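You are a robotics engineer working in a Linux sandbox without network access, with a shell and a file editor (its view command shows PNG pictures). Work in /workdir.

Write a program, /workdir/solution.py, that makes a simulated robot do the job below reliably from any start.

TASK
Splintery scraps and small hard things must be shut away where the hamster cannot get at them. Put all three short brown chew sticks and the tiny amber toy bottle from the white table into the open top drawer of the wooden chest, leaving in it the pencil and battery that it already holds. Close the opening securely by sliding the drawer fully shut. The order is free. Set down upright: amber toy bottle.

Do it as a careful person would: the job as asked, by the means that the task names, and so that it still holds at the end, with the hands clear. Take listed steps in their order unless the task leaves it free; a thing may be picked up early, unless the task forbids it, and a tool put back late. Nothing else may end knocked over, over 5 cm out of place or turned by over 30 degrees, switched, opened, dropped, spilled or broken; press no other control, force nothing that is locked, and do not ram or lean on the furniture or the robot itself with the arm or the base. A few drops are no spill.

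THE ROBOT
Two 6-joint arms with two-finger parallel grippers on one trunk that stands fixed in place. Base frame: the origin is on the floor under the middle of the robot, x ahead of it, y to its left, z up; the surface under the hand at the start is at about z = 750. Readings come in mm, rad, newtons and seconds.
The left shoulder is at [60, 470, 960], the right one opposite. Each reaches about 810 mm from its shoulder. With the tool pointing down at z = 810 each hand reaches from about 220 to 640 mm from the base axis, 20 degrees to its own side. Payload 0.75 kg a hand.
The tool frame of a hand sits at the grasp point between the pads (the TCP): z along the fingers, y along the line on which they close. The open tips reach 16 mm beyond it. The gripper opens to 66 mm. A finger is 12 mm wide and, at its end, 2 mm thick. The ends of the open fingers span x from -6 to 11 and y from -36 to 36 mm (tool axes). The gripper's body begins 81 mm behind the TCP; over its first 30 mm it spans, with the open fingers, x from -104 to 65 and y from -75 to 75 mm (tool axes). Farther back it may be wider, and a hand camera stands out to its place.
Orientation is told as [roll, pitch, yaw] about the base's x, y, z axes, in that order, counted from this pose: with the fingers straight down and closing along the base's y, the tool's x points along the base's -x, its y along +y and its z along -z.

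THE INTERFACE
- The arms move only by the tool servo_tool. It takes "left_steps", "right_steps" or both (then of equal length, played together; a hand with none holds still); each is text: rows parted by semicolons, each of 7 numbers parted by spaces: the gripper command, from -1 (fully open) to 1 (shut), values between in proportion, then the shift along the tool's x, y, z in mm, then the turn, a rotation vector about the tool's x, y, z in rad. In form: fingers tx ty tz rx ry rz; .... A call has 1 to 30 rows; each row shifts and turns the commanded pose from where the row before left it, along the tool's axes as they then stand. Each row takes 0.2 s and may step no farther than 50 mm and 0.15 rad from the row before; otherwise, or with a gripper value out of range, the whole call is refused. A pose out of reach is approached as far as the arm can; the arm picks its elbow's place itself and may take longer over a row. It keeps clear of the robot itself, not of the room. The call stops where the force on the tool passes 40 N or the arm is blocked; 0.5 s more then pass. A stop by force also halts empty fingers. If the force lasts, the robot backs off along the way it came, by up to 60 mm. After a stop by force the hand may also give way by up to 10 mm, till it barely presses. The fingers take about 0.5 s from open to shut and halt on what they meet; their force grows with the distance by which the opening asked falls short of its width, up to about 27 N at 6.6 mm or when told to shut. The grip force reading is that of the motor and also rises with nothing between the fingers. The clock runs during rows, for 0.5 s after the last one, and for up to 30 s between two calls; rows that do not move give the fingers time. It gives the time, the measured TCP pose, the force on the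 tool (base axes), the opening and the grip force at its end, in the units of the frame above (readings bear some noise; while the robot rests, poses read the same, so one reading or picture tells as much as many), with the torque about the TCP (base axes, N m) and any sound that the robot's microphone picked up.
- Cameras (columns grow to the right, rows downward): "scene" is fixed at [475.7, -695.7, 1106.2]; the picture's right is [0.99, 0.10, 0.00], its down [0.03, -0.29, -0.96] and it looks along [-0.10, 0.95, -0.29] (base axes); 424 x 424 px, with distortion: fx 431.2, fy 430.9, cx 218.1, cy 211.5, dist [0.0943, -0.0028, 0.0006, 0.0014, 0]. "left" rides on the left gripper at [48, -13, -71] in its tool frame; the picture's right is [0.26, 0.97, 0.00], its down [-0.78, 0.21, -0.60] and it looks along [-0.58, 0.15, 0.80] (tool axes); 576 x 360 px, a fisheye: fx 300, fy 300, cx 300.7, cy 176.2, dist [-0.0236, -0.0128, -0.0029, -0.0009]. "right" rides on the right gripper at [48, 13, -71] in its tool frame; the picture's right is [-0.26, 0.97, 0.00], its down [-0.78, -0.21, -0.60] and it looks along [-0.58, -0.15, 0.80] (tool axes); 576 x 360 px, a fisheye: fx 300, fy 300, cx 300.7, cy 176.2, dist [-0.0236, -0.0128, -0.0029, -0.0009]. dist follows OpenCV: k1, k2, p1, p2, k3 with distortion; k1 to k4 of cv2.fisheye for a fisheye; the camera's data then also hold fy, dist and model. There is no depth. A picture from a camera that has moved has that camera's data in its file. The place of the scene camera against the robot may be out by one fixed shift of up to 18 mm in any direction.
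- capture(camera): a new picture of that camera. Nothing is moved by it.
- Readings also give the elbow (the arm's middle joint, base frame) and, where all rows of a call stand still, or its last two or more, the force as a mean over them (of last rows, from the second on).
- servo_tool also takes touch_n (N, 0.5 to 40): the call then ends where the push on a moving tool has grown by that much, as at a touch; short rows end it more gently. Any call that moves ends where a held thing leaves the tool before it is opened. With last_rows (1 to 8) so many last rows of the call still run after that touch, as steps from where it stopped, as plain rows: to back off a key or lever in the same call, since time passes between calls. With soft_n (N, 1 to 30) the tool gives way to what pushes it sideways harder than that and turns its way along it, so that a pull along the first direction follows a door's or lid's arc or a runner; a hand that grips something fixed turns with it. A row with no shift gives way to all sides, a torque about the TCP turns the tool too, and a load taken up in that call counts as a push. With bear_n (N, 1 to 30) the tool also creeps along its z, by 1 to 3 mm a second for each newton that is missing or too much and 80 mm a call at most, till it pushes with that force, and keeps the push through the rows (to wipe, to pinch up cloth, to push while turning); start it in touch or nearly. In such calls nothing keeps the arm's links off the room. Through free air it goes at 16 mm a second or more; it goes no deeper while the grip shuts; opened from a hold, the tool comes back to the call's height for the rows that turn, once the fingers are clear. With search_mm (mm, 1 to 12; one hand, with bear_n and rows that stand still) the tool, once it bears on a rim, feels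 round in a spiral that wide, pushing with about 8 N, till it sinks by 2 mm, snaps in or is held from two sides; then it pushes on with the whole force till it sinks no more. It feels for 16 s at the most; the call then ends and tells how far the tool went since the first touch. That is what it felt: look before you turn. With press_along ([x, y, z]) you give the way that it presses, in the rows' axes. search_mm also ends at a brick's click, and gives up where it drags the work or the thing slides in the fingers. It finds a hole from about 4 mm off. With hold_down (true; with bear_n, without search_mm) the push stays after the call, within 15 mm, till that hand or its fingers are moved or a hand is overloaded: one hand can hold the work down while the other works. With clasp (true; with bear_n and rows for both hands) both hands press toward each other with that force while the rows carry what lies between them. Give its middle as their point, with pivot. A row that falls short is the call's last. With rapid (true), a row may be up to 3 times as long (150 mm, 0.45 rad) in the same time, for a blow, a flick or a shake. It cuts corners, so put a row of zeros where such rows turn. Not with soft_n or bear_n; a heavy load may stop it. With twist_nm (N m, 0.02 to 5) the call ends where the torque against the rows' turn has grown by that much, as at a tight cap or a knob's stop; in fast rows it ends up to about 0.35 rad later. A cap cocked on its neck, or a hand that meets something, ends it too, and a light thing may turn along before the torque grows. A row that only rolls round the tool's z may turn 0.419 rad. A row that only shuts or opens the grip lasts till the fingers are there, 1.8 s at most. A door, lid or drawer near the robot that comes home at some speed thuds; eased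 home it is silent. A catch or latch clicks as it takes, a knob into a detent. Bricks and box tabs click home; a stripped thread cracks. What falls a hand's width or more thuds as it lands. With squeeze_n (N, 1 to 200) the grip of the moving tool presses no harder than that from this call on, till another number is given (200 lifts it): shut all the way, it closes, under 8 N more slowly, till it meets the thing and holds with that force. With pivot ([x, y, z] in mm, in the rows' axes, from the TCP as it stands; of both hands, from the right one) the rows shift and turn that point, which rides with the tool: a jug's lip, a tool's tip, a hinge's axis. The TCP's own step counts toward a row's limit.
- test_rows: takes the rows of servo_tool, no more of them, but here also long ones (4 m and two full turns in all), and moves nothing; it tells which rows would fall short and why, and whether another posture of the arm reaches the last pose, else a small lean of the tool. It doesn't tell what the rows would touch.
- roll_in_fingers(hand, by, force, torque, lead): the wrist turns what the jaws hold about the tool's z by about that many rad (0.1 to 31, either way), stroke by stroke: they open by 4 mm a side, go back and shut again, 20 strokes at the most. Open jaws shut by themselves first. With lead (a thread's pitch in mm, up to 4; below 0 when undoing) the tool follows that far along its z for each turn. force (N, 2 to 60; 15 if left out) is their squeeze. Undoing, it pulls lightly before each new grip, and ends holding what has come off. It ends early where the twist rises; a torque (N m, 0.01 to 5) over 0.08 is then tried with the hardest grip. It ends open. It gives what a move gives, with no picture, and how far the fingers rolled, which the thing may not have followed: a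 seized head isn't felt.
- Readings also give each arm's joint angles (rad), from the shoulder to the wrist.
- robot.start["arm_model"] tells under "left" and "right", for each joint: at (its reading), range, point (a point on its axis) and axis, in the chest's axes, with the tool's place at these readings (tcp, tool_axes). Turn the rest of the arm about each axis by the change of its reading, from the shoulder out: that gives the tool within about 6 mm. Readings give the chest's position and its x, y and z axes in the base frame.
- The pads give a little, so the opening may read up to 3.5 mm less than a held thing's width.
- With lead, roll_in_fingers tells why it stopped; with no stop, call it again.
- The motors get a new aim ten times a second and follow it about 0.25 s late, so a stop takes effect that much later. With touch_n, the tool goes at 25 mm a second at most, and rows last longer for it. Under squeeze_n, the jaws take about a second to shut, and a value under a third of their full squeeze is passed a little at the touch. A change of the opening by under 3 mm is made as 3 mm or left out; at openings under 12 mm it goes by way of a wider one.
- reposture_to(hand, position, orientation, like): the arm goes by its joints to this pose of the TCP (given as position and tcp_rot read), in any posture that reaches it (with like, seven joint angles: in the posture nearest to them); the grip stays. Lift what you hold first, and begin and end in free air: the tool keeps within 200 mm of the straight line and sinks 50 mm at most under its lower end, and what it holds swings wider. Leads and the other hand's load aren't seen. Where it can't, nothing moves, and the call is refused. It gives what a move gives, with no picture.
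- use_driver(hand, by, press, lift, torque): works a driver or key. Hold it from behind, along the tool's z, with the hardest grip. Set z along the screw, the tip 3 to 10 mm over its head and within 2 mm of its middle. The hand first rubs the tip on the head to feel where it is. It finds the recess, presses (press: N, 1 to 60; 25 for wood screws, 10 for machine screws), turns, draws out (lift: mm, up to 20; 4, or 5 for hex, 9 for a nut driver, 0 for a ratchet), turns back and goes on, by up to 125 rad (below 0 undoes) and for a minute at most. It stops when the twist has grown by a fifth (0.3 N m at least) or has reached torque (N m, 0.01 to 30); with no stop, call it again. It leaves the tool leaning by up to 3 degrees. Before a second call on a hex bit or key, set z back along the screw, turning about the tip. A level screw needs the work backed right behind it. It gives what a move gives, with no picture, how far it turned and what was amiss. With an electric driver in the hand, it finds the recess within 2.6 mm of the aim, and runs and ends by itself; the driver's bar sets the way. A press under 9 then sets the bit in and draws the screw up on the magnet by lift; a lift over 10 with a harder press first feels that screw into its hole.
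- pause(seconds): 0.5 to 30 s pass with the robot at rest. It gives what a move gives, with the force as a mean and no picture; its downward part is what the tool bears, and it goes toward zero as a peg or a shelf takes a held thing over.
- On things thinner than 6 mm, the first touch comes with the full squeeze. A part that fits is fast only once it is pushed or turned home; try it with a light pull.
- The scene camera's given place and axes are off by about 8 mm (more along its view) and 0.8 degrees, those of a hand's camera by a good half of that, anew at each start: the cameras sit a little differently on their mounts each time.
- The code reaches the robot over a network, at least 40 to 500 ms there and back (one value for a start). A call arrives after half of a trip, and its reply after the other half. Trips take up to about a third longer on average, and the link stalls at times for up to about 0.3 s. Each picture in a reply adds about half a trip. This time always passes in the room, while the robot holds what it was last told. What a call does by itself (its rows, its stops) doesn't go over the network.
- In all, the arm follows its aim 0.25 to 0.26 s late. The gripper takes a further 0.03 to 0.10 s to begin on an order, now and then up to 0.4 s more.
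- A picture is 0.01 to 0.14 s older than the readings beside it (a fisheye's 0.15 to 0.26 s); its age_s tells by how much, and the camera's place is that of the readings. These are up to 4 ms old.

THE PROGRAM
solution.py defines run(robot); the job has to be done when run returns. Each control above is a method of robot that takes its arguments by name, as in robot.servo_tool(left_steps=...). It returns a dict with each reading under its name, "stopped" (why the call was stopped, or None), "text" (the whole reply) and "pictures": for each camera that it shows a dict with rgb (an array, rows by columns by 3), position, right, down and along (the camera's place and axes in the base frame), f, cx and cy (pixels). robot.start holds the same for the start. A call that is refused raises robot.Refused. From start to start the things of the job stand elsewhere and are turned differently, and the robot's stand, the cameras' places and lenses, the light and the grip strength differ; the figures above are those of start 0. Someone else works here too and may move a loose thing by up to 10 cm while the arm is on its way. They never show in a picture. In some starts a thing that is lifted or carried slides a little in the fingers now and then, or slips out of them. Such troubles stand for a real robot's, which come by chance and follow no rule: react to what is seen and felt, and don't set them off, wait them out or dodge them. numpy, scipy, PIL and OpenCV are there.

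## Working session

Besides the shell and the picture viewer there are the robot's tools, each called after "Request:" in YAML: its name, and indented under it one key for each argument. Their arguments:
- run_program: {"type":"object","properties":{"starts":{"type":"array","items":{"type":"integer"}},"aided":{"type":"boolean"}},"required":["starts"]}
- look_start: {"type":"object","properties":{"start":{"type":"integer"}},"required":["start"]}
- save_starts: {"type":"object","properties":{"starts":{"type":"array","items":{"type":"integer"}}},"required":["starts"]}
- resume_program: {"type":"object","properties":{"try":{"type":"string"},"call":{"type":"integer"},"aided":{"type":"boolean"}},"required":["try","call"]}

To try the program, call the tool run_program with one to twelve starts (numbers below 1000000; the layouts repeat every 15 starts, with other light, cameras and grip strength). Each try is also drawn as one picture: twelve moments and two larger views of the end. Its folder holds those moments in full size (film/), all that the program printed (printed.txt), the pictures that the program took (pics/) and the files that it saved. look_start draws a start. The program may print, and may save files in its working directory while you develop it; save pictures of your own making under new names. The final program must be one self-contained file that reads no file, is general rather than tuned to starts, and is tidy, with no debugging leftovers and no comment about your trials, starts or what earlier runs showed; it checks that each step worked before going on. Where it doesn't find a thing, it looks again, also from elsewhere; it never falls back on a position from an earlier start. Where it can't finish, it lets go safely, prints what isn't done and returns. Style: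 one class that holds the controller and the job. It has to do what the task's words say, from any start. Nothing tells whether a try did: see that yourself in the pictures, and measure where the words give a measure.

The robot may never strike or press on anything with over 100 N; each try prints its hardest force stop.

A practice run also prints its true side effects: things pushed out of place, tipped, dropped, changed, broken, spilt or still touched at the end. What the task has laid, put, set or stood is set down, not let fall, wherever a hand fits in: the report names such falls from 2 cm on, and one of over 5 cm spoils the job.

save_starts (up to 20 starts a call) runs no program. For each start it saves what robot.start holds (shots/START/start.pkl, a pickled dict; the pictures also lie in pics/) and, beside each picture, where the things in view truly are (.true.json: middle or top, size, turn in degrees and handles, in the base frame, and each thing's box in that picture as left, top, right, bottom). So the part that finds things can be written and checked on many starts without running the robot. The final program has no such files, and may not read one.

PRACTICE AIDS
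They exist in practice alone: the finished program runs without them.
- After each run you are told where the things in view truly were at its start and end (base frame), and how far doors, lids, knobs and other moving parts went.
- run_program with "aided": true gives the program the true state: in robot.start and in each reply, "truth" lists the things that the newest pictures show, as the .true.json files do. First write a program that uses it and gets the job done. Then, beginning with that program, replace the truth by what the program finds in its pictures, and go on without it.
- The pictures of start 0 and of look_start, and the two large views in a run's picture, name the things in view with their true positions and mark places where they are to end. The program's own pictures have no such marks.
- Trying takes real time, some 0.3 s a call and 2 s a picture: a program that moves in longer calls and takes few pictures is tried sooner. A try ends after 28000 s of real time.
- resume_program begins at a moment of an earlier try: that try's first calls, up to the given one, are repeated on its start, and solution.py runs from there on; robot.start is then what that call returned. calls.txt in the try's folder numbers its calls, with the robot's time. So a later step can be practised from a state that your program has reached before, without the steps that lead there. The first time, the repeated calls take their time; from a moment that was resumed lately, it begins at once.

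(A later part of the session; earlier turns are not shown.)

View /workdir/view/sheet_scene_a.png

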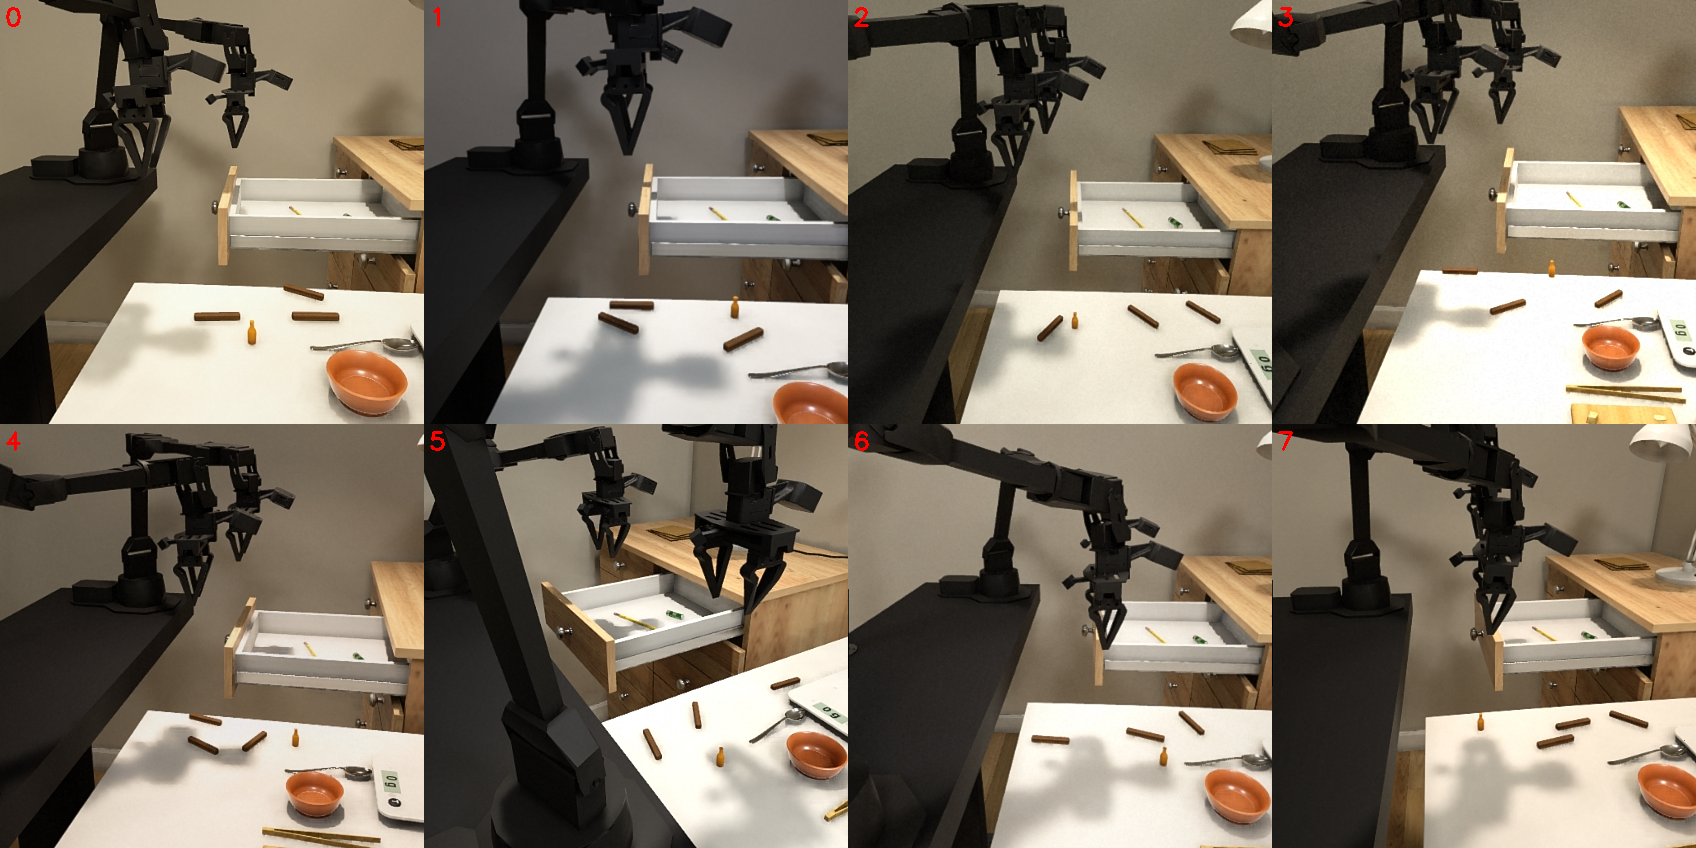

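View /workdir/view/sheet_scene_b.png

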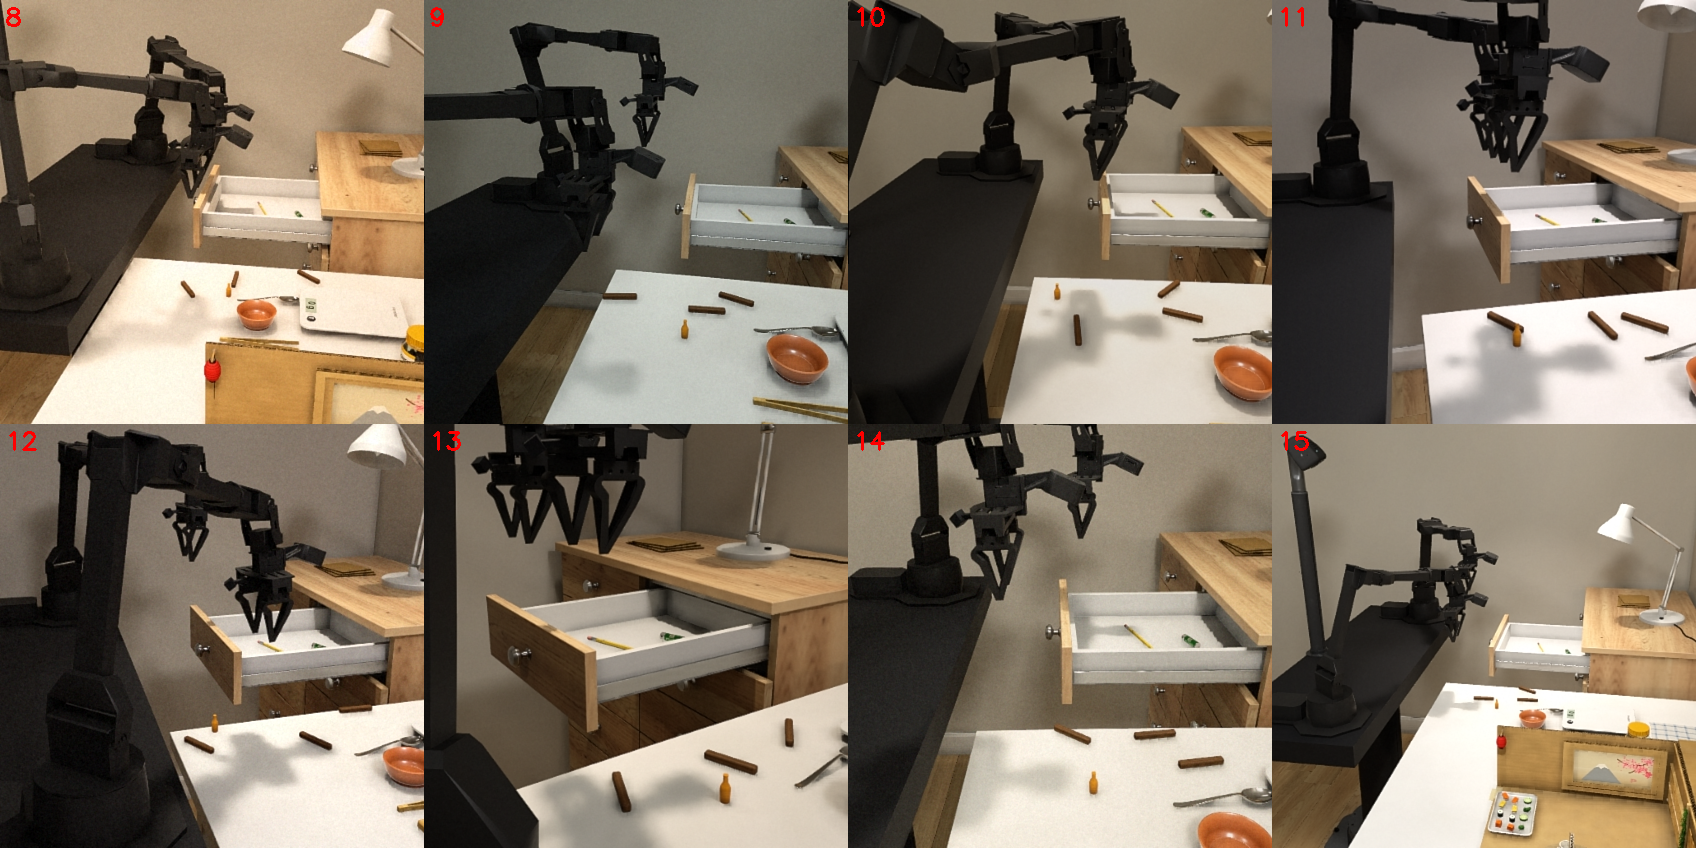

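View /workdir/view/sheet_right_a.png

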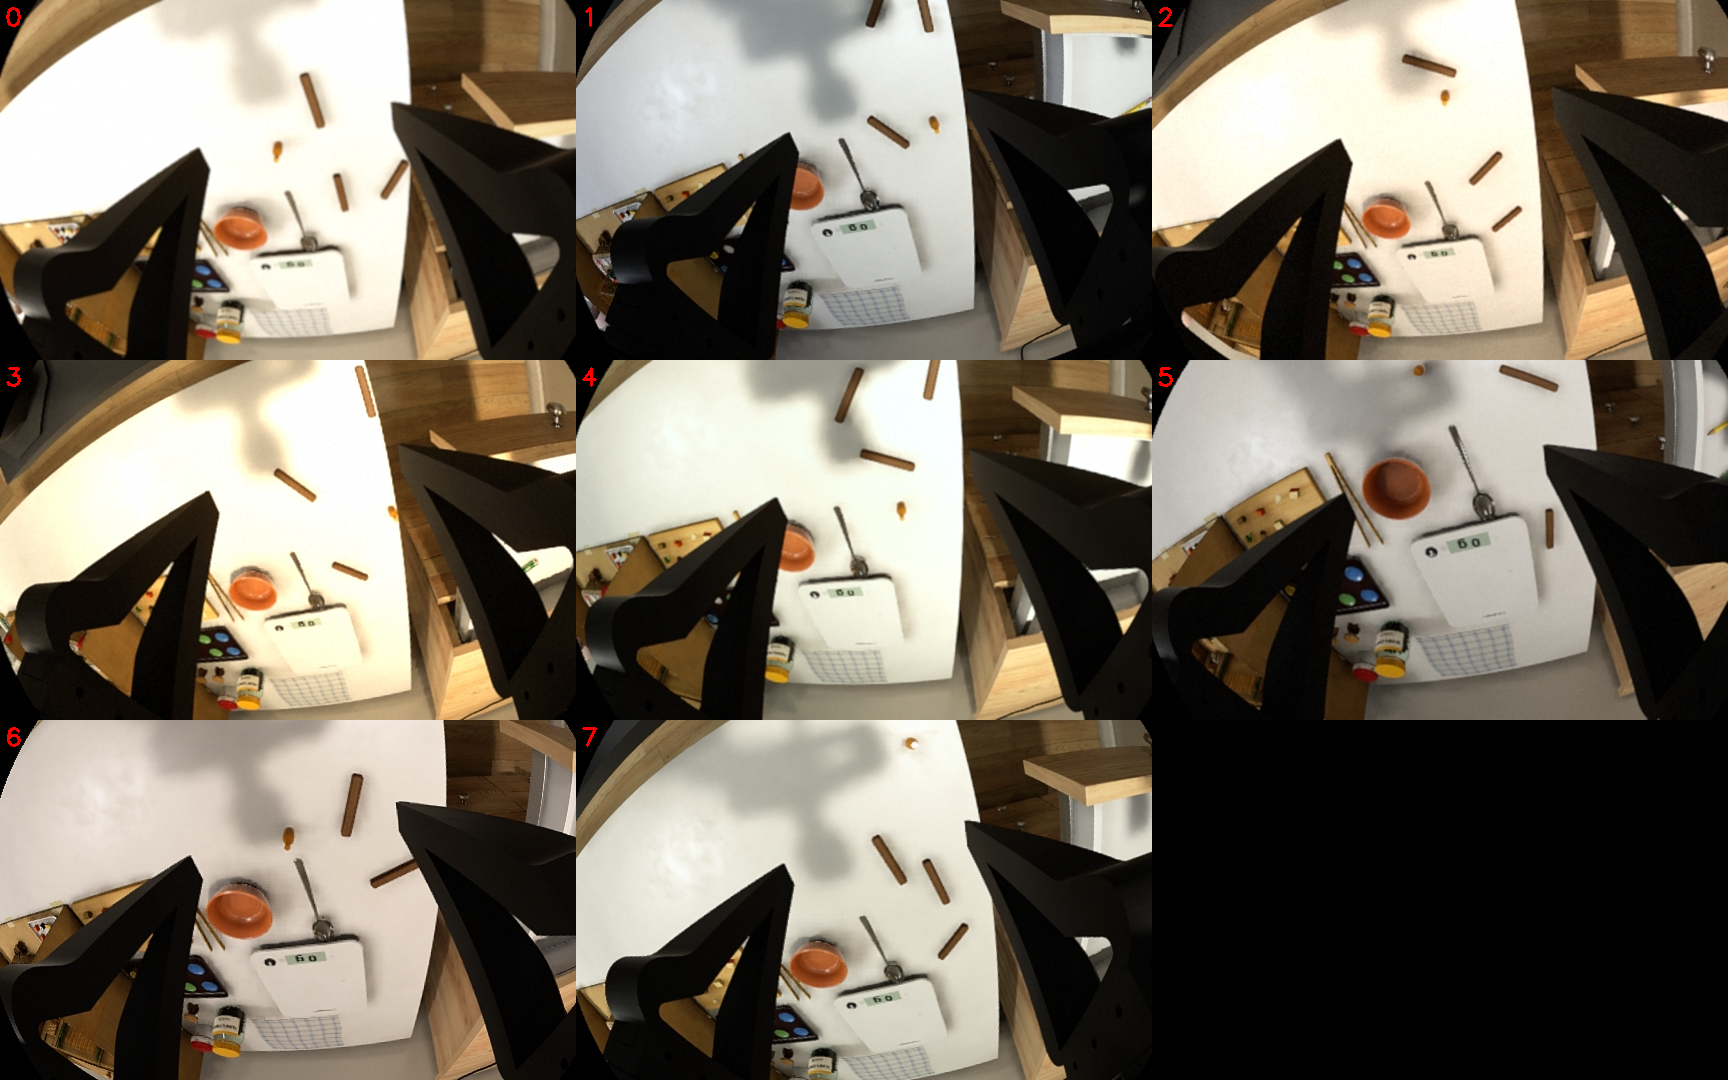

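View /workdir/view/sheet_left_a.png

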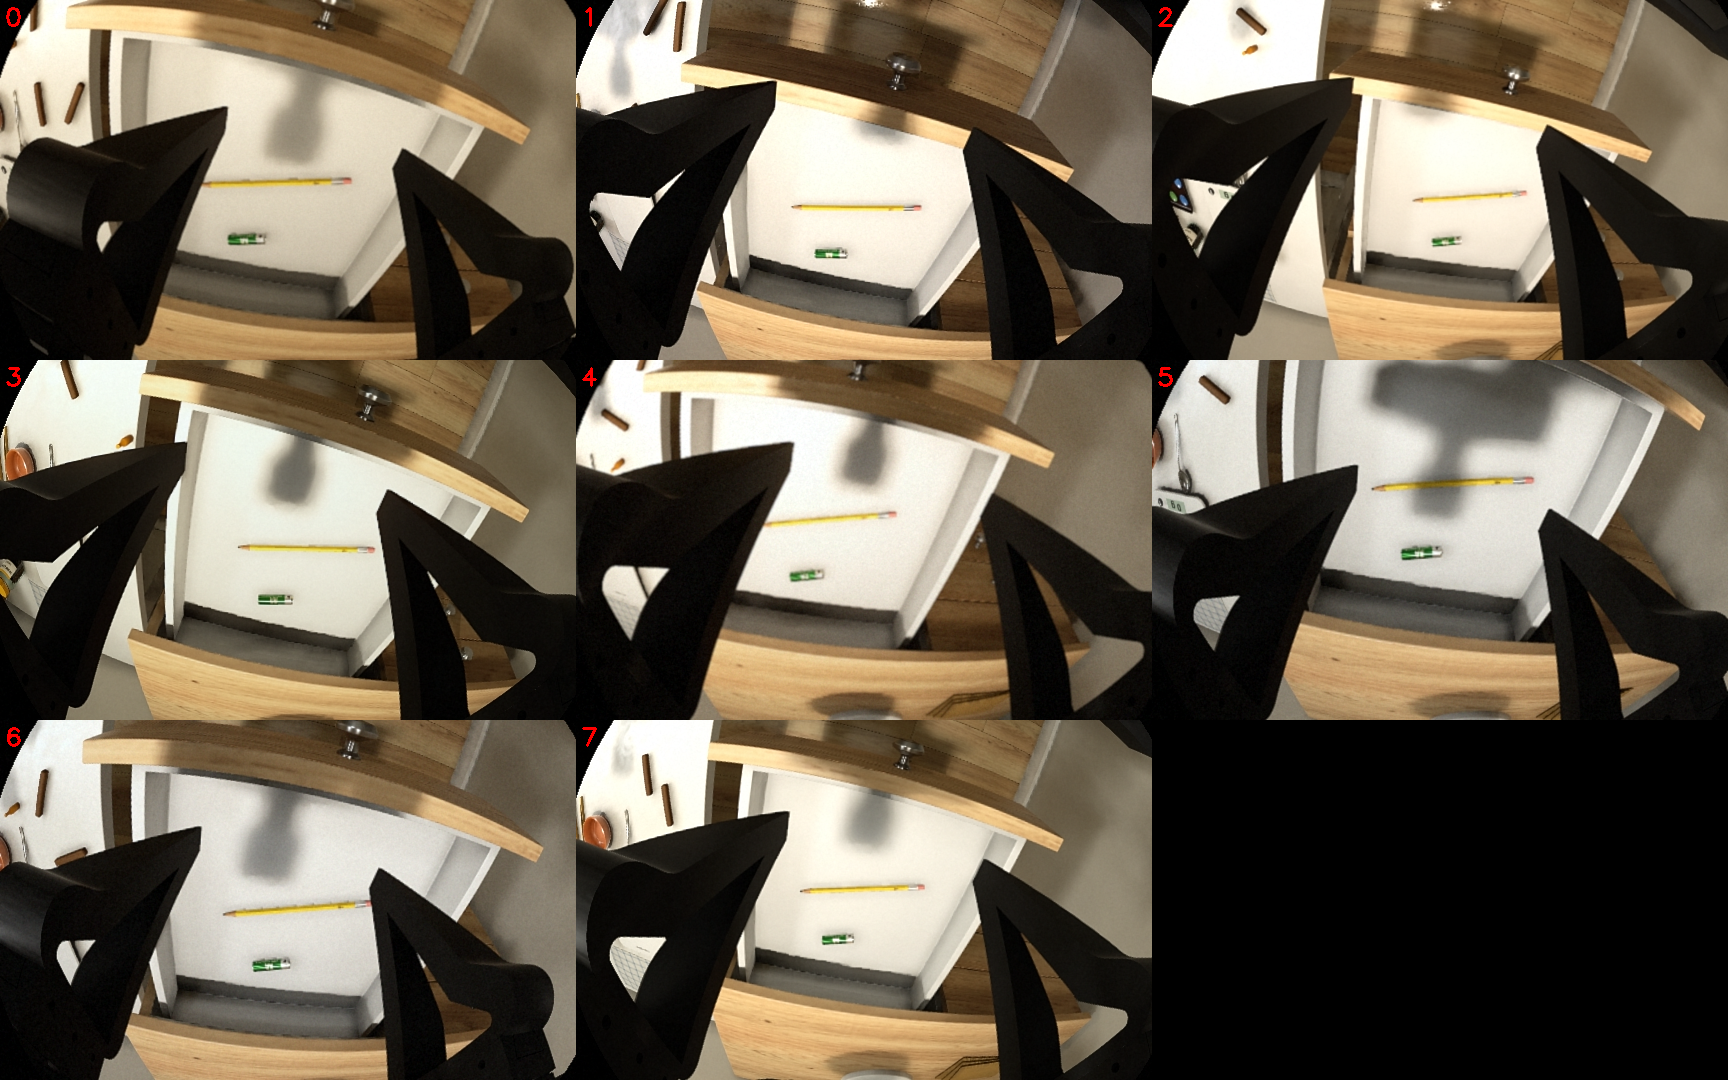

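```bash
cd /workdir && cat > tools/geo.py <<'E'
import numpy as np, cv2, pickle, json
from scipy.spatial.transform import Rotation as Rot
R0=np.diag([-1.,1,-1])
def tool_R(rpy): return Rot.from_euler('xyz',rpy).as_matrix()@R0
def camR(p): return np.array([p['right'],p['down'],p['along']]).T
def proj_c(p,Pc):
    Pc=np.atleast_2d(Pc).astype(float)
    d=p['dist']
    if p['model']=='fisheye':
        r=np.hypot(Pc[:,0],Pc[:,1]); th=np.arctan2(r,Pc[:,2])
        td=th*(1+d[0]*th**2+d[1]*th**4+d[2]*th**6+d[3]*th**8)
        s=td/np.maximum(r,1e-9)
        return np.c_[p['f']*Pc[:,0]*s+p['cx'],p['fy']*Pc[:,1]*s+p['cy']]
    K=np.array([[p['f'],0,p['cx']],[0,p['fy'],p['cy']],[0,0,1]])
    return cv2.projectPoints(Pc,np.zeros(3),np.zeros(3),K,np.array(d,float))[0][:,0]
def proj(p,P): return proj_c(p,(np.atleast_2d(P)-p['position'])@camR(p))
def ray_c(p,uv):
    uv=np.atleast_2d(uv).astype(float); d=p['dist']
    if p['model']=='fisheye':
        x=(uv[:,0]-p['cx'])/p['f']; y=(uv[:,1]-p['cy'])/p['fy']; td=np.hypot(x,y); th=td.copy()
        for _ in range(20): th=td/(1+d[0]*th**2+d[1]*th**4+d[2]*th**6+d[3]*th**8)
        s=np.sin(th)/np.maximum(td,1e-9)
        return np.c_[x*s,y*s,np.cos(th)]
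    K=np.array([[p['f'],0,p['cx']],[0,p['fy'],p['cy']],[0,0,1]])
    n=cv2.undistortPoints(uv[:,None],K,np.array(d,float))[:,0]
    v=np.c_[n,np.ones(len(n))]; return v/np.linalg.norm(v,axis=1,keepdims=True)
def ray(p,uv): return ray_c(p,uv)@camR(p).T
def hit(p,uv,z,ax=2):
    r=ray(p,uv); return p['position']+r*((z-p['position'][ax])/r[:,ax])[:,None]
def load(s): return pickle.load(open(f'/workdir/shots/{s}/start.pkl','rb'))
def truth(s,c): return json.load(open(f'/workdir/shots/{s}/pics/000_{c}.true.json'))['things']
E
python3 - <<'E'
import sys; sys.path.insert(0,'/workdir/tools')
from geo import *
np.set_printoptions(precision=2,suppress=True,linewidth=200)
for s in range(20):
    d=load(s)
    for h in ('left','right'):
        p=d['pictures'][h]; R=tool_R(d[h+'_tcp_rot']); t=np.array(d[h+'_position'])
        tips=proj(p,t+np.array([[0,-33,16],[0,33,16]])@R.T)
        e=[]
        for th in truth(s,h):
            if 'box' in th and th['name'] in('chew stick','amber toy bottle','aa battery','pencil'):
                b=th['box']; e.append(proj(p,th['centre'])[0]-[(b[0]+b[2])/2,(b[1]+b[3])/2])
        print(s,h,(p['position']-t)@R,p['along']@R,p['right']@R,p['f'],p['cx'],p['cy'],tips.ravel().round(),np.round(np.mean(e,0),1) if e else '')
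    p=d['pictures']['scene']; e=[]
    for th in truth(s,'scene'):
        if 'box' in th and th['name'] in('chew stick','amber toy bottle'):
            b=th['box']; e.append(hit(p,[(b[0]+b[2])/2,(b[1]+b[3])/2],th['centre'][2])[0][:2]-th['centre'][:2])
    print('    scene err',np.round(e).ravel())
E
```

```text
0 left [ 47.38 -11.4  -70.11] [-0.58  0.15  0.8 ] [0.26 0.97 0.  ] 300.0 300.7 176.2 [200. 118. 387. 161.] [-1.2  5.8]
0 right [ 48.94  12.66 -70.88] [-0.58 -0.15  0.8 ] [-0.25  0.97  0.  ] 300.0 300.7 176.2 [213. 164. 398. 122.] [10.5 14.2]
    scene err [-16.  13. -12.  18. -12.  20. -13.  11.]
1 left [ 47.67 -11.35 -70.31] [-0.58  0.15  0.8 ] [0.26 0.97 0.  ] 300.0 300.7 176.2 [201. 118. 387. 161.] [-5.4  5.5]
1 right [ 49.07  12.84 -70.82] [-0.58 -0.15  0.8 ] [-0.26  0.97  0.  ] 300.0 300.7 176.2 [213. 164. 398. 122.] [ 7.6 10.2]
    scene err [-12.   1. -10.  -1.  -9.  -0. -10.   1.]
2 left [ 50.66 -12.88 -69.17] [-0.58  0.15  0.8 ] [0.25 0.97 0.  ] 300.0 300.7 176.2 [203. 129. 389. 170.] [ 4.7 -1.5]
2 right [ 47.83  12.05 -70.71] [-0.58 -0.15  0.8 ] [-0.26  0.97  0.  ] 300.0 300.7 176.2 [214. 161. 399. 119.] [5.6 6.6]
    scene err [-16. -32. -21. -34. -26. -35. -17. -32.]
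3 left [ 46.93 -12.91 -70.17] [-0.58  0.15  0.8 ] [0.26 0.97 0.  ] 300.0 300.7 176.2 [205. 118. 392. 161.] [2. 3.]
3 right [ 48.23  13.62 -71.01] [-0.58 -0.15  0.8 ] [-0.26  0.97  0.  ] 300.0 300.7 176.2 [210. 163. 394. 121.] [-11.3  -0.4]
    scene err [-18.  69. -12.  62.  -3.  68. -10.  74.]
4 left [ 48.89 -13.41 -70.26] [-0.58  0.15  0.8 ] [ 0.26  0.97 -0.  ] 300.0 300.7 176.2 [205. 123. 390. 165.] [14.4  5.2]
4 right [ 47.64  12.19 -70.7 ] [-0.58 -0.15  0.8 ] [-0.25  0.97  0.  ] 300.0 300.7 176.2 [213. 161. 399. 118.] [ 4.4 13.7]
    scene err [  9. -14.   8. -15.   7. -15.   6. -14.]
5 left [ 46.73 -13.02 -70.37] [-0.58  0.15  0.8 ] [0.26 0.97 0.  ] 300.0 300.7 176.2 [206. 117. 392. 160.] [1.5 0.2]
5 right [ 48.36  13.5  -70.79] [-0.58 -0.15  0.8 ] [-0.26  0.97  0.  ] 300.0 300.7 176.2 [211. 163. 395. 121.] [ 5.3 15.2]
    scene err [12. 25. 16. 28. 26. 33. 14. 26.]
6 left [ 48.01 -11.66 -70.58] [-0.58  0.15  0.8 ] [ 0.26  0.97 -0.  ] 300.0 300.7 176.2 [201. 119. 387. 161.] [ 6.4 -3.7]
6 right [ 48.91  12.31 -70.81] [-0.58 -0.15  0.8 ] [-0.26  0.97 -0.  ] 300.0 300.7 176.2 [214. 164. 398. 122.] [ 4.5 23.5]
    scene err [ -6.  -4.  -8.  -3.  -9.  -6. -10.  -1.]
7 left [ 46.97 -11.4  -70.25] [-0.58  0.15  0.8 ] [ 0.26  0.97 -0.  ] 300.0 300.7 176.2 [200. 117. 388. 159.] [6.5 0.2]
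7 right [ 49.2   13.29 -70.89] [-0.58 -0.15  0.8 ] [-0.25  0.97 -0.  ] 300.0 300.7 176.2 [212. 164. 396. 123.] [ 2.5 -0.4]
    scene err [-14.  18. -11.  20. -13.  20. -15.  19.]
8 left [ 47.27 -12.82 -70.62] [-0.58  0.15  0.8 ] [0.26 0.97 0.  ] 300.0 300.7 176.2 [205. 118. 391. 161.] [-3.9 -2. ]
8 right [ 47.97  13.44 -70.93] [-0.58 -0.15  0.8 ] [-0.26  0.97 -0.  ] 300.0 300.7 176.2 [210. 162. 395. 119.] [-4.3 -4.9]
    scene err [10. 37.  5. 39. 16. 35.  9. 33.]
9 left [ 49.21 -13.29 -70.2 ] [-0.58  0.15  0.8 ] [ 0.26  0.97 -0.  ] 300.0 300.7 176.2 [205. 124. 389. 166.] [1.  8.3]
9 right [ 47.45  12.11 -70.84] [-0.58 -0.15  0.8 ] [-0.25  0.97  0.  ] 300.0 300.7 176.2 [213. 160. 399. 118.] [-3.7  8.5]
    scene err [  7. -36.   7. -38.   7. -40.   6. -37.]
10 left [ 46.86 -13.4  -70.17] [-0.58  0.15  0.8 ] [0.26 0.97 0.  ] 300.0 300.7 176.2 [206. 118. 393. 161.] [16.4 -6.7]
10 right [ 47.97  13.99 -71.01] [-0.58 -0.15  0.8 ] [-0.26  0.97  0.  ] 300.0 300.7 176.2 [209. 162. 394. 120.] [-15.    5.6]
    scene err [ 16. -19.   9. -22.  12. -17.  16. -23.]
11 left [ 49.11 -13.   -70.35] [-0.58  0.15  0.8 ] [ 0.26  0.97 -0.  ] 300.0 300.7 176.2 [204. 124. 389. 165.] [ 9.2 15.8]
11 right [ 47.09  11.78 -70.63] [-0.57 -0.15  0.8 ] [-0.26  0.97  0.  ] 300.0 300.7 176.2 [213. 160. 400. 118.] [-6.9 -5.2]
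    scene err [  0.  -9.   2. -14.   2. -13.  -2. -12.]
12 left [ 47.04 -12.66 -65.39] [-0.58  0.15  0.8 ] [ 0.25  0.97 -0.  ] 300.0 300.7 176.2 [200. 125. 394. 168.] [-2.6 -5.4]
12 right [ 48.38  13.5  -71.07] [-0.58 -0.15  0.8 ] [-0.26  0.97 -0.  ] 300.0 300.7 176.2 [210. 163. 394. 121.] [ 1.2 17.7]
    scene err [-19.  -1. -19.   2. -22.   1. -20.  -0.]
13 left [ 49.03 -13.53 -70.01] [-0.58  0.15  0.8 ] [0.26 0.97 0.  ] 300.0 300.7 176.2 [206. 124. 391. 166.] [-3.4 -4.3]
13 right [ 46.85  12.16 -70.68] [-0.58 -0.15  0.8 ] [-0.25  0.97  0.  ] 300.0 300.7 176.2 [212. 159. 399. 117.] [-1.   0.3]
    scene err [ 7. -3. 10.  2.  9. -1.  7. -2.]
14 left [ 48.91 -11.85 -70.32] [-0.58  0.15  0.8 ] [0.26 0.97 0.  ] 300.0 300.7 176.2 [201. 122. 387. 163.] [-13.2  -3.6]
14 right [ 48.33  11.86 -70.97] [-0.58 -0.15  0.8 ] [-0.26  0.97 -0.  ] 300.0 300.7 176.2 [215. 162. 400. 119.] [-0.5 14.7]
    scene err [-16. -12. -19. -13. -20. -11. -17. -12.]
15 left [ 47.9  -13.66 -70.69] [-0.58  0.15  0.8 ] [ 0.26  0.97 -0.  ] 300.0 300.7 176.2 [207. 120. 392. 162.] [ 5.7 13.7]
15 right [ 47.14  12.96 -70.7 ] [-0.58 -0.15  0.8 ] [-0.26  0.97 -0.  ] 300.0 300.7 176.2 [210. 160. 396. 118.] [8.6 9.9]
    scene err [ 22. -32.  21. -34.  21. -39.  22. -34.]
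16 left [ 47.48 -12.   -70.62] [-0.58  0.15  0.8 ] [ 0.26  0.97 -0.  ] 300.0 300.7 176.2 [202. 118. 388. 161.] [-5.7  1.9]
16 right [ 48.6   12.9  -71.05] [-0.58 -0.15  0.8 ] [-0.25  0.97  0.  ] 300.0 300.7 176.2 [212. 163. 397. 121.] [8.3 7.9]
    scene err [ -3. -15.  -3. -13.  -6. -13.  -6. -16.]
17 left [ 46.91 -12.36 -70.39] [-0.58  0.15  0.8 ] [0.26 0.97 0.  ] 300.0 300.7 176.2 [204. 117. 390. 160.] [  2.5 -10.2]
17 right [ 48.61  13.35 -70.73] [-0.58 -0.15  0.8 ] [-0.26  0.97 -0.  ] 300.0 300.7 176.2 [211. 163. 395. 121.] [-1.3  4.7]
    scene err [10. 10. 11. 11. 12. 13. 11.  9.]
18 left [ 49.04 -12.84 -70.48] [-0.58  0.15  0.8 ] [ 0.26  0.97 -0.  ] 300.0 300.7 176.2 [204. 123. 389. 165.] [-3.6  3.3]
18 right [ 47.54  12.19 -70.7 ] [-0.58 -0.15  0.8 ] [-0.26  0.97  0.  ] 300.0 300.7 176.2 [213. 160. 399. 118.] [-8.3  0. ]
    scene err [ 14. -25.  11. -22.  10. -17.  10. -20.]
19 left [ 48.13 -11.47 -70.38] [-0.58  0.15  0.8 ] [0.26 0.97 0.  ] 300.0 300.7 176.2 [201. 120. 387. 162.] [14.2  6. ]
19 right [ 48.81  12.59 -70.79] [-0.58 -0.15  0.8 ] [-0.26  0.97  0.  ] 300.0 300.7 176.2 [213. 163. 398. 122.] [1.4 7.4]
    scene err [ -8.  -8.  -7.  -8.  -8.  -8. -10.  -9.]
```

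```bash
cd /workdir && cat > solution.py <<'E'
import numpy as np, pickle, time
def run(robot):
    log=[robot.start]
    def show(r):
        log.append(r)
        print('---', list(r.keys()), list(r.get('pictures',{}).keys()))
        print(r['text'][:1500])
    print([a for a in dir(robot) if not a.startswith('_')])
    t=time.time()
    show(robot.servo_tool(right_steps='-1 0 0 40 0 0 0; -1 0 0 40 0 0 0'))
    show(robot.servo_tool(right_steps='-1 0 0 0 0 0 0'))
    show(robot.servo_tool(right_steps='-1 0 0 0 0 0 0'))
    show(robot.pause(seconds=1))
    show(robot.capture(camera='right'))
    show(robot.test_rows(right_steps='-1 -400 100 0 0 0 0'))
    show(robot.servo_tool(right_steps='1 0 0 0 0 0 0'))
    show(robot.capture(camera='right'))
    show(robot.servo_tool(right_steps='0 0 0 0 0 0 0'))
    show(robot.capture(camera='right'))
    print(time.time()-t)
    pickle.dump(log,open('log.pkl','wb'))
E
```

```text
(no output)
```

Request:
run_program:
  starts: [0]
  aided: true

```text
start 0: the program ran to its end; ended at 10 s after 10 calls; force stops 0; side effects: none; picture: runs/002_start0/film.png
truly, at the start (base frame, mm): chew stick middle [430.0, -114.0, 755.0], turned 6.0 degrees; top right craft chest drawer inside top [623.0, 256.0, 790.0], turned -90.0 degrees; chew stick middle [577.0, -101.0, 755.0], turned 4.0 degrees; chew stick middle [567.0, -25.0, 755.0], turned 152.0 degrees; amber toy bottle middle [483.0, -168.0, 766.0], turned -9.0 degrees; top right craft chest drawer middle [569.0, 256.0, 805.0], slid to 340.0 (shut 0.0, open 343.0); pencil middle [594.0, 259.0, 794.0], turned -73.0 degrees; aa battery middle [695.0, 244.0, 797.0], turned -70.0 degrees; feed bowl middle [610.0, -260.0, 767.0], turned -90.0 degrees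; teaspoon middle [630.0, -170.0, 757.0], turned 5.0 degrees; bamboo feeding tongs middle [621.0, -340.0, 754.0], turned -90.0 degrees; tongs arm middle [622.0, -329.0, 754.0], turned to -0.0 degrees (shut 0.0, open 8.0)
truly, at the end (base frame, mm): chew stick middle [430.0, -114.0, 755.0], turned 6.0 degrees; top right craft chest drawer inside top [623.0, 256.0, 790.0], turned -90.0 degrees; chew stick middle [577.0, -101.0, 755.0], turned 4.0 degrees; chew stick middle [567.0, -25.0, 755.0], turned 152.0 degrees; amber toy bottle middle [483.0, -168.0, 766.0], turned -9.0 degrees; top right craft chest drawer middle [569.0, 256.0, 805.0], slid to 340.0 (shut 0.0, open 343.0); pencil middle [594.0, 259.0, 794.0], turned -73.0 degrees; aa battery middle [695.0, 244.0, 797.0], turned -70.0 degrees; feed bowl middle [610.0, -260.0, 767.0], turned -90.0 degrees; teaspoon middle [630.0, -170.0, 757.0], turned 5.0 degrees; bamboo feeding tongs middle [621.0, -340.0, 754.0], turned -90.0 degrees; tongs arm middle [622.0, -329.0, 754.0], turned to -0.0 degrees (shut 0.0, open 8.0); kitchen scale tare button middle [724.0, -255.0, 769.0], slid to -0.0 (shut 0.0, open 2.0)
truly, parts that move: top right craft chest drawer slides from 0 (shut) to 343 (open) mm: 340 at the start, 340 to 340 on the way, 340 at the end; tongs arm turns from 0 (shut) to 8 (open) degrees: -0 at the start, -0 to -0 on the way, -0 at the end; kitchen scale tare button slides from 0 (shut) to 2 (open) mm: -0 at the start, -0 to -0 on the way, -0 at the end
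ean force', 'right_wrist_torque', 'right_opening', 'right_grip_force', 'right_joint angles', 'right_elbow', "right joints allow a turn about the tool's z of", 'chest position', 'chest axes', 'truth', 'pictures'] []
time: 7.2
left_position: [440.0, 244.6, 978.3]
left_tcp_rot: [0.009, 0.01, -0.003]
left_ft_force: [-3.5, 1.9, -3.0]
left_mean force: [-3.04, 2.39, -1.64]
left_wrist_torque: [-0.16, -0.14, -0.03]
left_opening: 66.0
left_grip_force: 0.1
left_joint angles: [0.536, 0.311, 0.0, 1.426, -0.002, 1.417, 0.532]
left_elbow: [188.2, 394.2, 1226.8]
right_position: [336.5, -108.6, 918.4]
right_tcp_rot: [0.003, 0.0, 0.002]
right_ft_force: [1.5, 2.3, 6.0]
right_mean force: [1.74, 2.31, 5.33]
right_wrist_torque: [-0.36, 0.27, 0.02]
right_opening: 0.0
right_grip_force: 19.3
right_joint angles: [0.916, 0.393, 0.0, 1.503, 0.003, 1.243, 0.913]
right_elbow: [163.1, -335.0, 1214.1]
right joints allow a turn about the tool's z of: [2.094, -3.84]
chest position: [0.0, 0.1, 959.9]
chest axes: [[1.0, 0.0, 0.0], [0.0, 1.0, 0.0], [0.0, 0.0, 1.0]]
--- ['stopped', 'text', 'taken', 'truth', 'pictures'] ['right']
taken
--- ['stopped', 'text', 'time', 'left_position', 'left_tcp_rot', 'left_ft_force', 'left_mean force', 'left_wrist_torque', 'left_opening', 'left_grip_force', 'left_joint angles', 'left_elbow', 'right_position', 'right_tcp_rot', 'right_ft_force', 'right_mean force', 'right_wrist_torque', 'right_opening', 'right_grip_force', 'right_joint angles', 'right_elbow', "right joints allow a turn about the tool's z of", 'chest position', 'chest axes', 'truth', 'pictures'] []
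time: 8.9
left_position: [440.1, 244.6, 978.3]
left_tcp_rot: [0.009, 0.01, -0.003]
left_ft_force: [-3.2, 1.6, -1.6]
left_mean force: [-2.35, 1.8, -1.44]
left_wrist_torque: [-0.15, -0.14, 0.02]
left_opening: 66.0
left_grip_force: 0.1
left_joint angles: [0.536, 0.311, 0.0, 1.426, -0.002, 1.417, 0.532]
left_elbow: [188.2, 394.2, 1226.8]
right_position: [336.4, -108.8, 918.0]
right_tcp_rot: [0.003, 0.0, 0.002]
right_ft_force: [0.8, 0.8, 4.9]
right_mean force: [1.14, 1.8, 4.49]
right_wrist_torque: [-0.23, 0.23, -0.01]
right_opening: 32.9
right_grip_force: 0.1
right_joint angles: [0.916, 0.394, 0.0, 1.504, 0.003, 1.243, 0.913]
right_elbow: [164.1, -335.0, 1214.0]
right joints allow a turn about the tool's z of: [2.094, -3.84]
chest position: [0.0, 0.1, 959.9]
chest axes: [[1.0, 0.0, 0.0], [0.0, 1.0, 0.0], [0.0, 0.0, 1.0]]
--- ['stopped', 'text', 'taken', 'truth', 'pictures'] ['right']
taken
11.542052507400513
```

```bash
cd /workdir && ls -R runs/002_start0 | head -40; cat runs/002_start0/calls.txt; grep -v -E "^left_|^chest|elbow" runs/002_start0/printed.txt | cut -c1-400 | head -90
```

```text
runs/002_start0:
calls.txt
film
film.png
log.pkl
pics
printed.txt
solution.py

runs/002_start0/film:
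00_0s.png
01_0s.png
02_0s.png
03_5s.png
04_5s.png
05_5s.png
06_5s.png
07_5s.png
08_5s.png
09_10s.png
10_10s.png
11_10s.png

runs/002_start0/pics:
000_left.json
000_left.png
000_right.json
000_right.png
000_scene.json
000_scene.png
005_right.json
005_right.png
009_right.json
009_right.png
011_right.json
011_right.png
1 1.1 s servo_tool
2 2.1 s servo_tool
3 3.1 s servo_tool
4 5.0 s pause
5 5.3 s capture
6 5.8 s test_rows
7 7.2 s servo_tool
8 7.5 s capture
9 8.9 s servo_tool
10 9.2 s capture
['Refused', 'start']
time: 1.1
right_position: [336.7, -109.1, 922.0]
right_tcp_rot: [0.005, 0.0, 0.002]
right_ft_force: [2.7, 1.8, 5.6]
right_wrist_torque: [-0.3, 0.27, 0.03]
right_opening: 66.0
right_grip_force: 0.1
right_joint angles: [0.916, 0.389, 0.0, 1.497, 0.003, 1.251, 0.913]
right joints allow a turn about the tool's z of: [2.094, -3.84]
time: 2.1
right_position: [336.0, -108.9, 919.6]
right_tcp_rot: [0.003, 0.0, 0.002]
right_ft_force: [0.1, -0.9, 5.0]
right_mean force: [1.79, 1.49, 6.15]
right_wrist_torque: [-0.32, 0.28, 0.04]
right_opening: 66.0
right_grip_force: 0.1
right_joint angles: [0.916, 0.393, 0.0, 1.501, 0.003, 1.246, 0.913]
right joints allow a turn about the tool's z of: [2.094, -3.84]
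time: 3.1
right_position: [336.0, -109.0, 919.3]
right_tcp_rot: [0.003, 0.0, 0.002]
right_ft_force: [-0.3, -1.1, 4.5]
right_mean force: [-0.39, -0.42, 5.18]
right_wrist_torque: [-0.34, 0.31, 0.0]
right_opening: 66.0
right_grip_force: 0.1
right_joint angles: [0.916, 0.393, 0.0, 1.501, 0.003, 1.246, 0.913]
right joints allow a turn about the tool's z of: [2.094, -3.84]
time: 5.0
right_position: [336.2, -109.1, 918.9]
right_tcp_rot: [0.002, 0.0, 0.002]
right_ft_force: [-1.3, -1.3, 4.6]
right_mean force: [-0.62, -0.65, 4.62]
right_wrist_torque: [-0.29, 0.27, 0.0]
right_opening: 66.0
right_grip_force: 0.0
right_joint angles: [0.916, 0.393, 0.0, 1.501, 0.003, 1.246, 0.913]
--- ['stopped', 'text', 'taken', 'truth', 'pictures'] ['right']
taken
--- ['stopped', 'text', 'right hand would fall short', 'truth', 'pictures'] []
right hand would fall short: row 1 (row 1: the arm is stretched; short by 256.0 mm and 0.0 rad; no clear posture reaches the last pose from here)
time: 7.2
right_position: [336.5, -108.6, 918.4]
right_tcp_rot: [0.003, 0.0, 0.002]
right_ft_force: [1.5, 2.3, 6.0]
right_mean force: [1.74, 2.31, 5.33]
right_wrist_torque: [-0.36, 0.27, 0.02]
right_opening: 0.0
right_grip_force: 19.3
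right_joint angles: [0.916, 0.393, 0.0, 1.503, 0.003, 1.243, 0.913]
right joints allow a turn about the tool's z of: [2.094, -3.84]
--- ['stopped', 'text', 'taken', 'truth', 'pictures'] ['right']
taken
time: 8.9
right_position: [336.4, -108.8, 918.0]
right_tcp_rot: [0.003, 0.0, 0.002]
right_ft_force: [0.8, 0.8, 4.9]
right_mean force: [1.14, 1.8, 4.49]
right_wrist_torque: [-0.23, 0.23, -0.01]
right_opening: 32.9
right_grip_force: 0.1
right_joint angles: [0.916, 0.394, 0.0, 1.504, 0.003, 1.243, 0.913]
right joints allow a turn about the tool's z of: [2.094, -3.84]
--- ['stopped', 'text', 'taken', 'truth', 'pictures'] ['right']
taken
11.542052507400513
```

```bash
cd /workdir && python3 - <<'E'
import sys; sys.path.insert(0,'/workdir/tools')
from geo import *
from PIL import Image
def grid(im,x0,y0,x1,y1,k):
    c=cv2.resize(im[y0:y1,x0:x1],None,fx=k,fy=k,interpolation=cv2.INTER_CUBIC)
    for x in range((x0+19)//20*20,x1,20):
        X=int((x-x0+.5)*k); cv2.line(c,(X,0),(X,8),(255,0,0),1); cv2.putText(c,str(x),(X-12,22),0,0.4,(255,0,0),1)
    for y in range((y0+19)//20*20,y1,20):
        Y=int((y-y0+.5)*k); cv2.line(c,(0,Y),(8,Y),(255,0,0),1); cv2.putText(c,str(y),(10,Y+4),0,0.4,(255,0,0),1)
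    return c
a=grid(load(13)['pictures']['scene']['rgb'],40,90,424,330,4)
b=grid(load(14)['pictures']['scene']['rgb'],40,90,424,330,4)
Image.fromarray(a).save('view/a.png');Image.fromarray(b).save('view/b.png')
E
```

```text
(no output)
```

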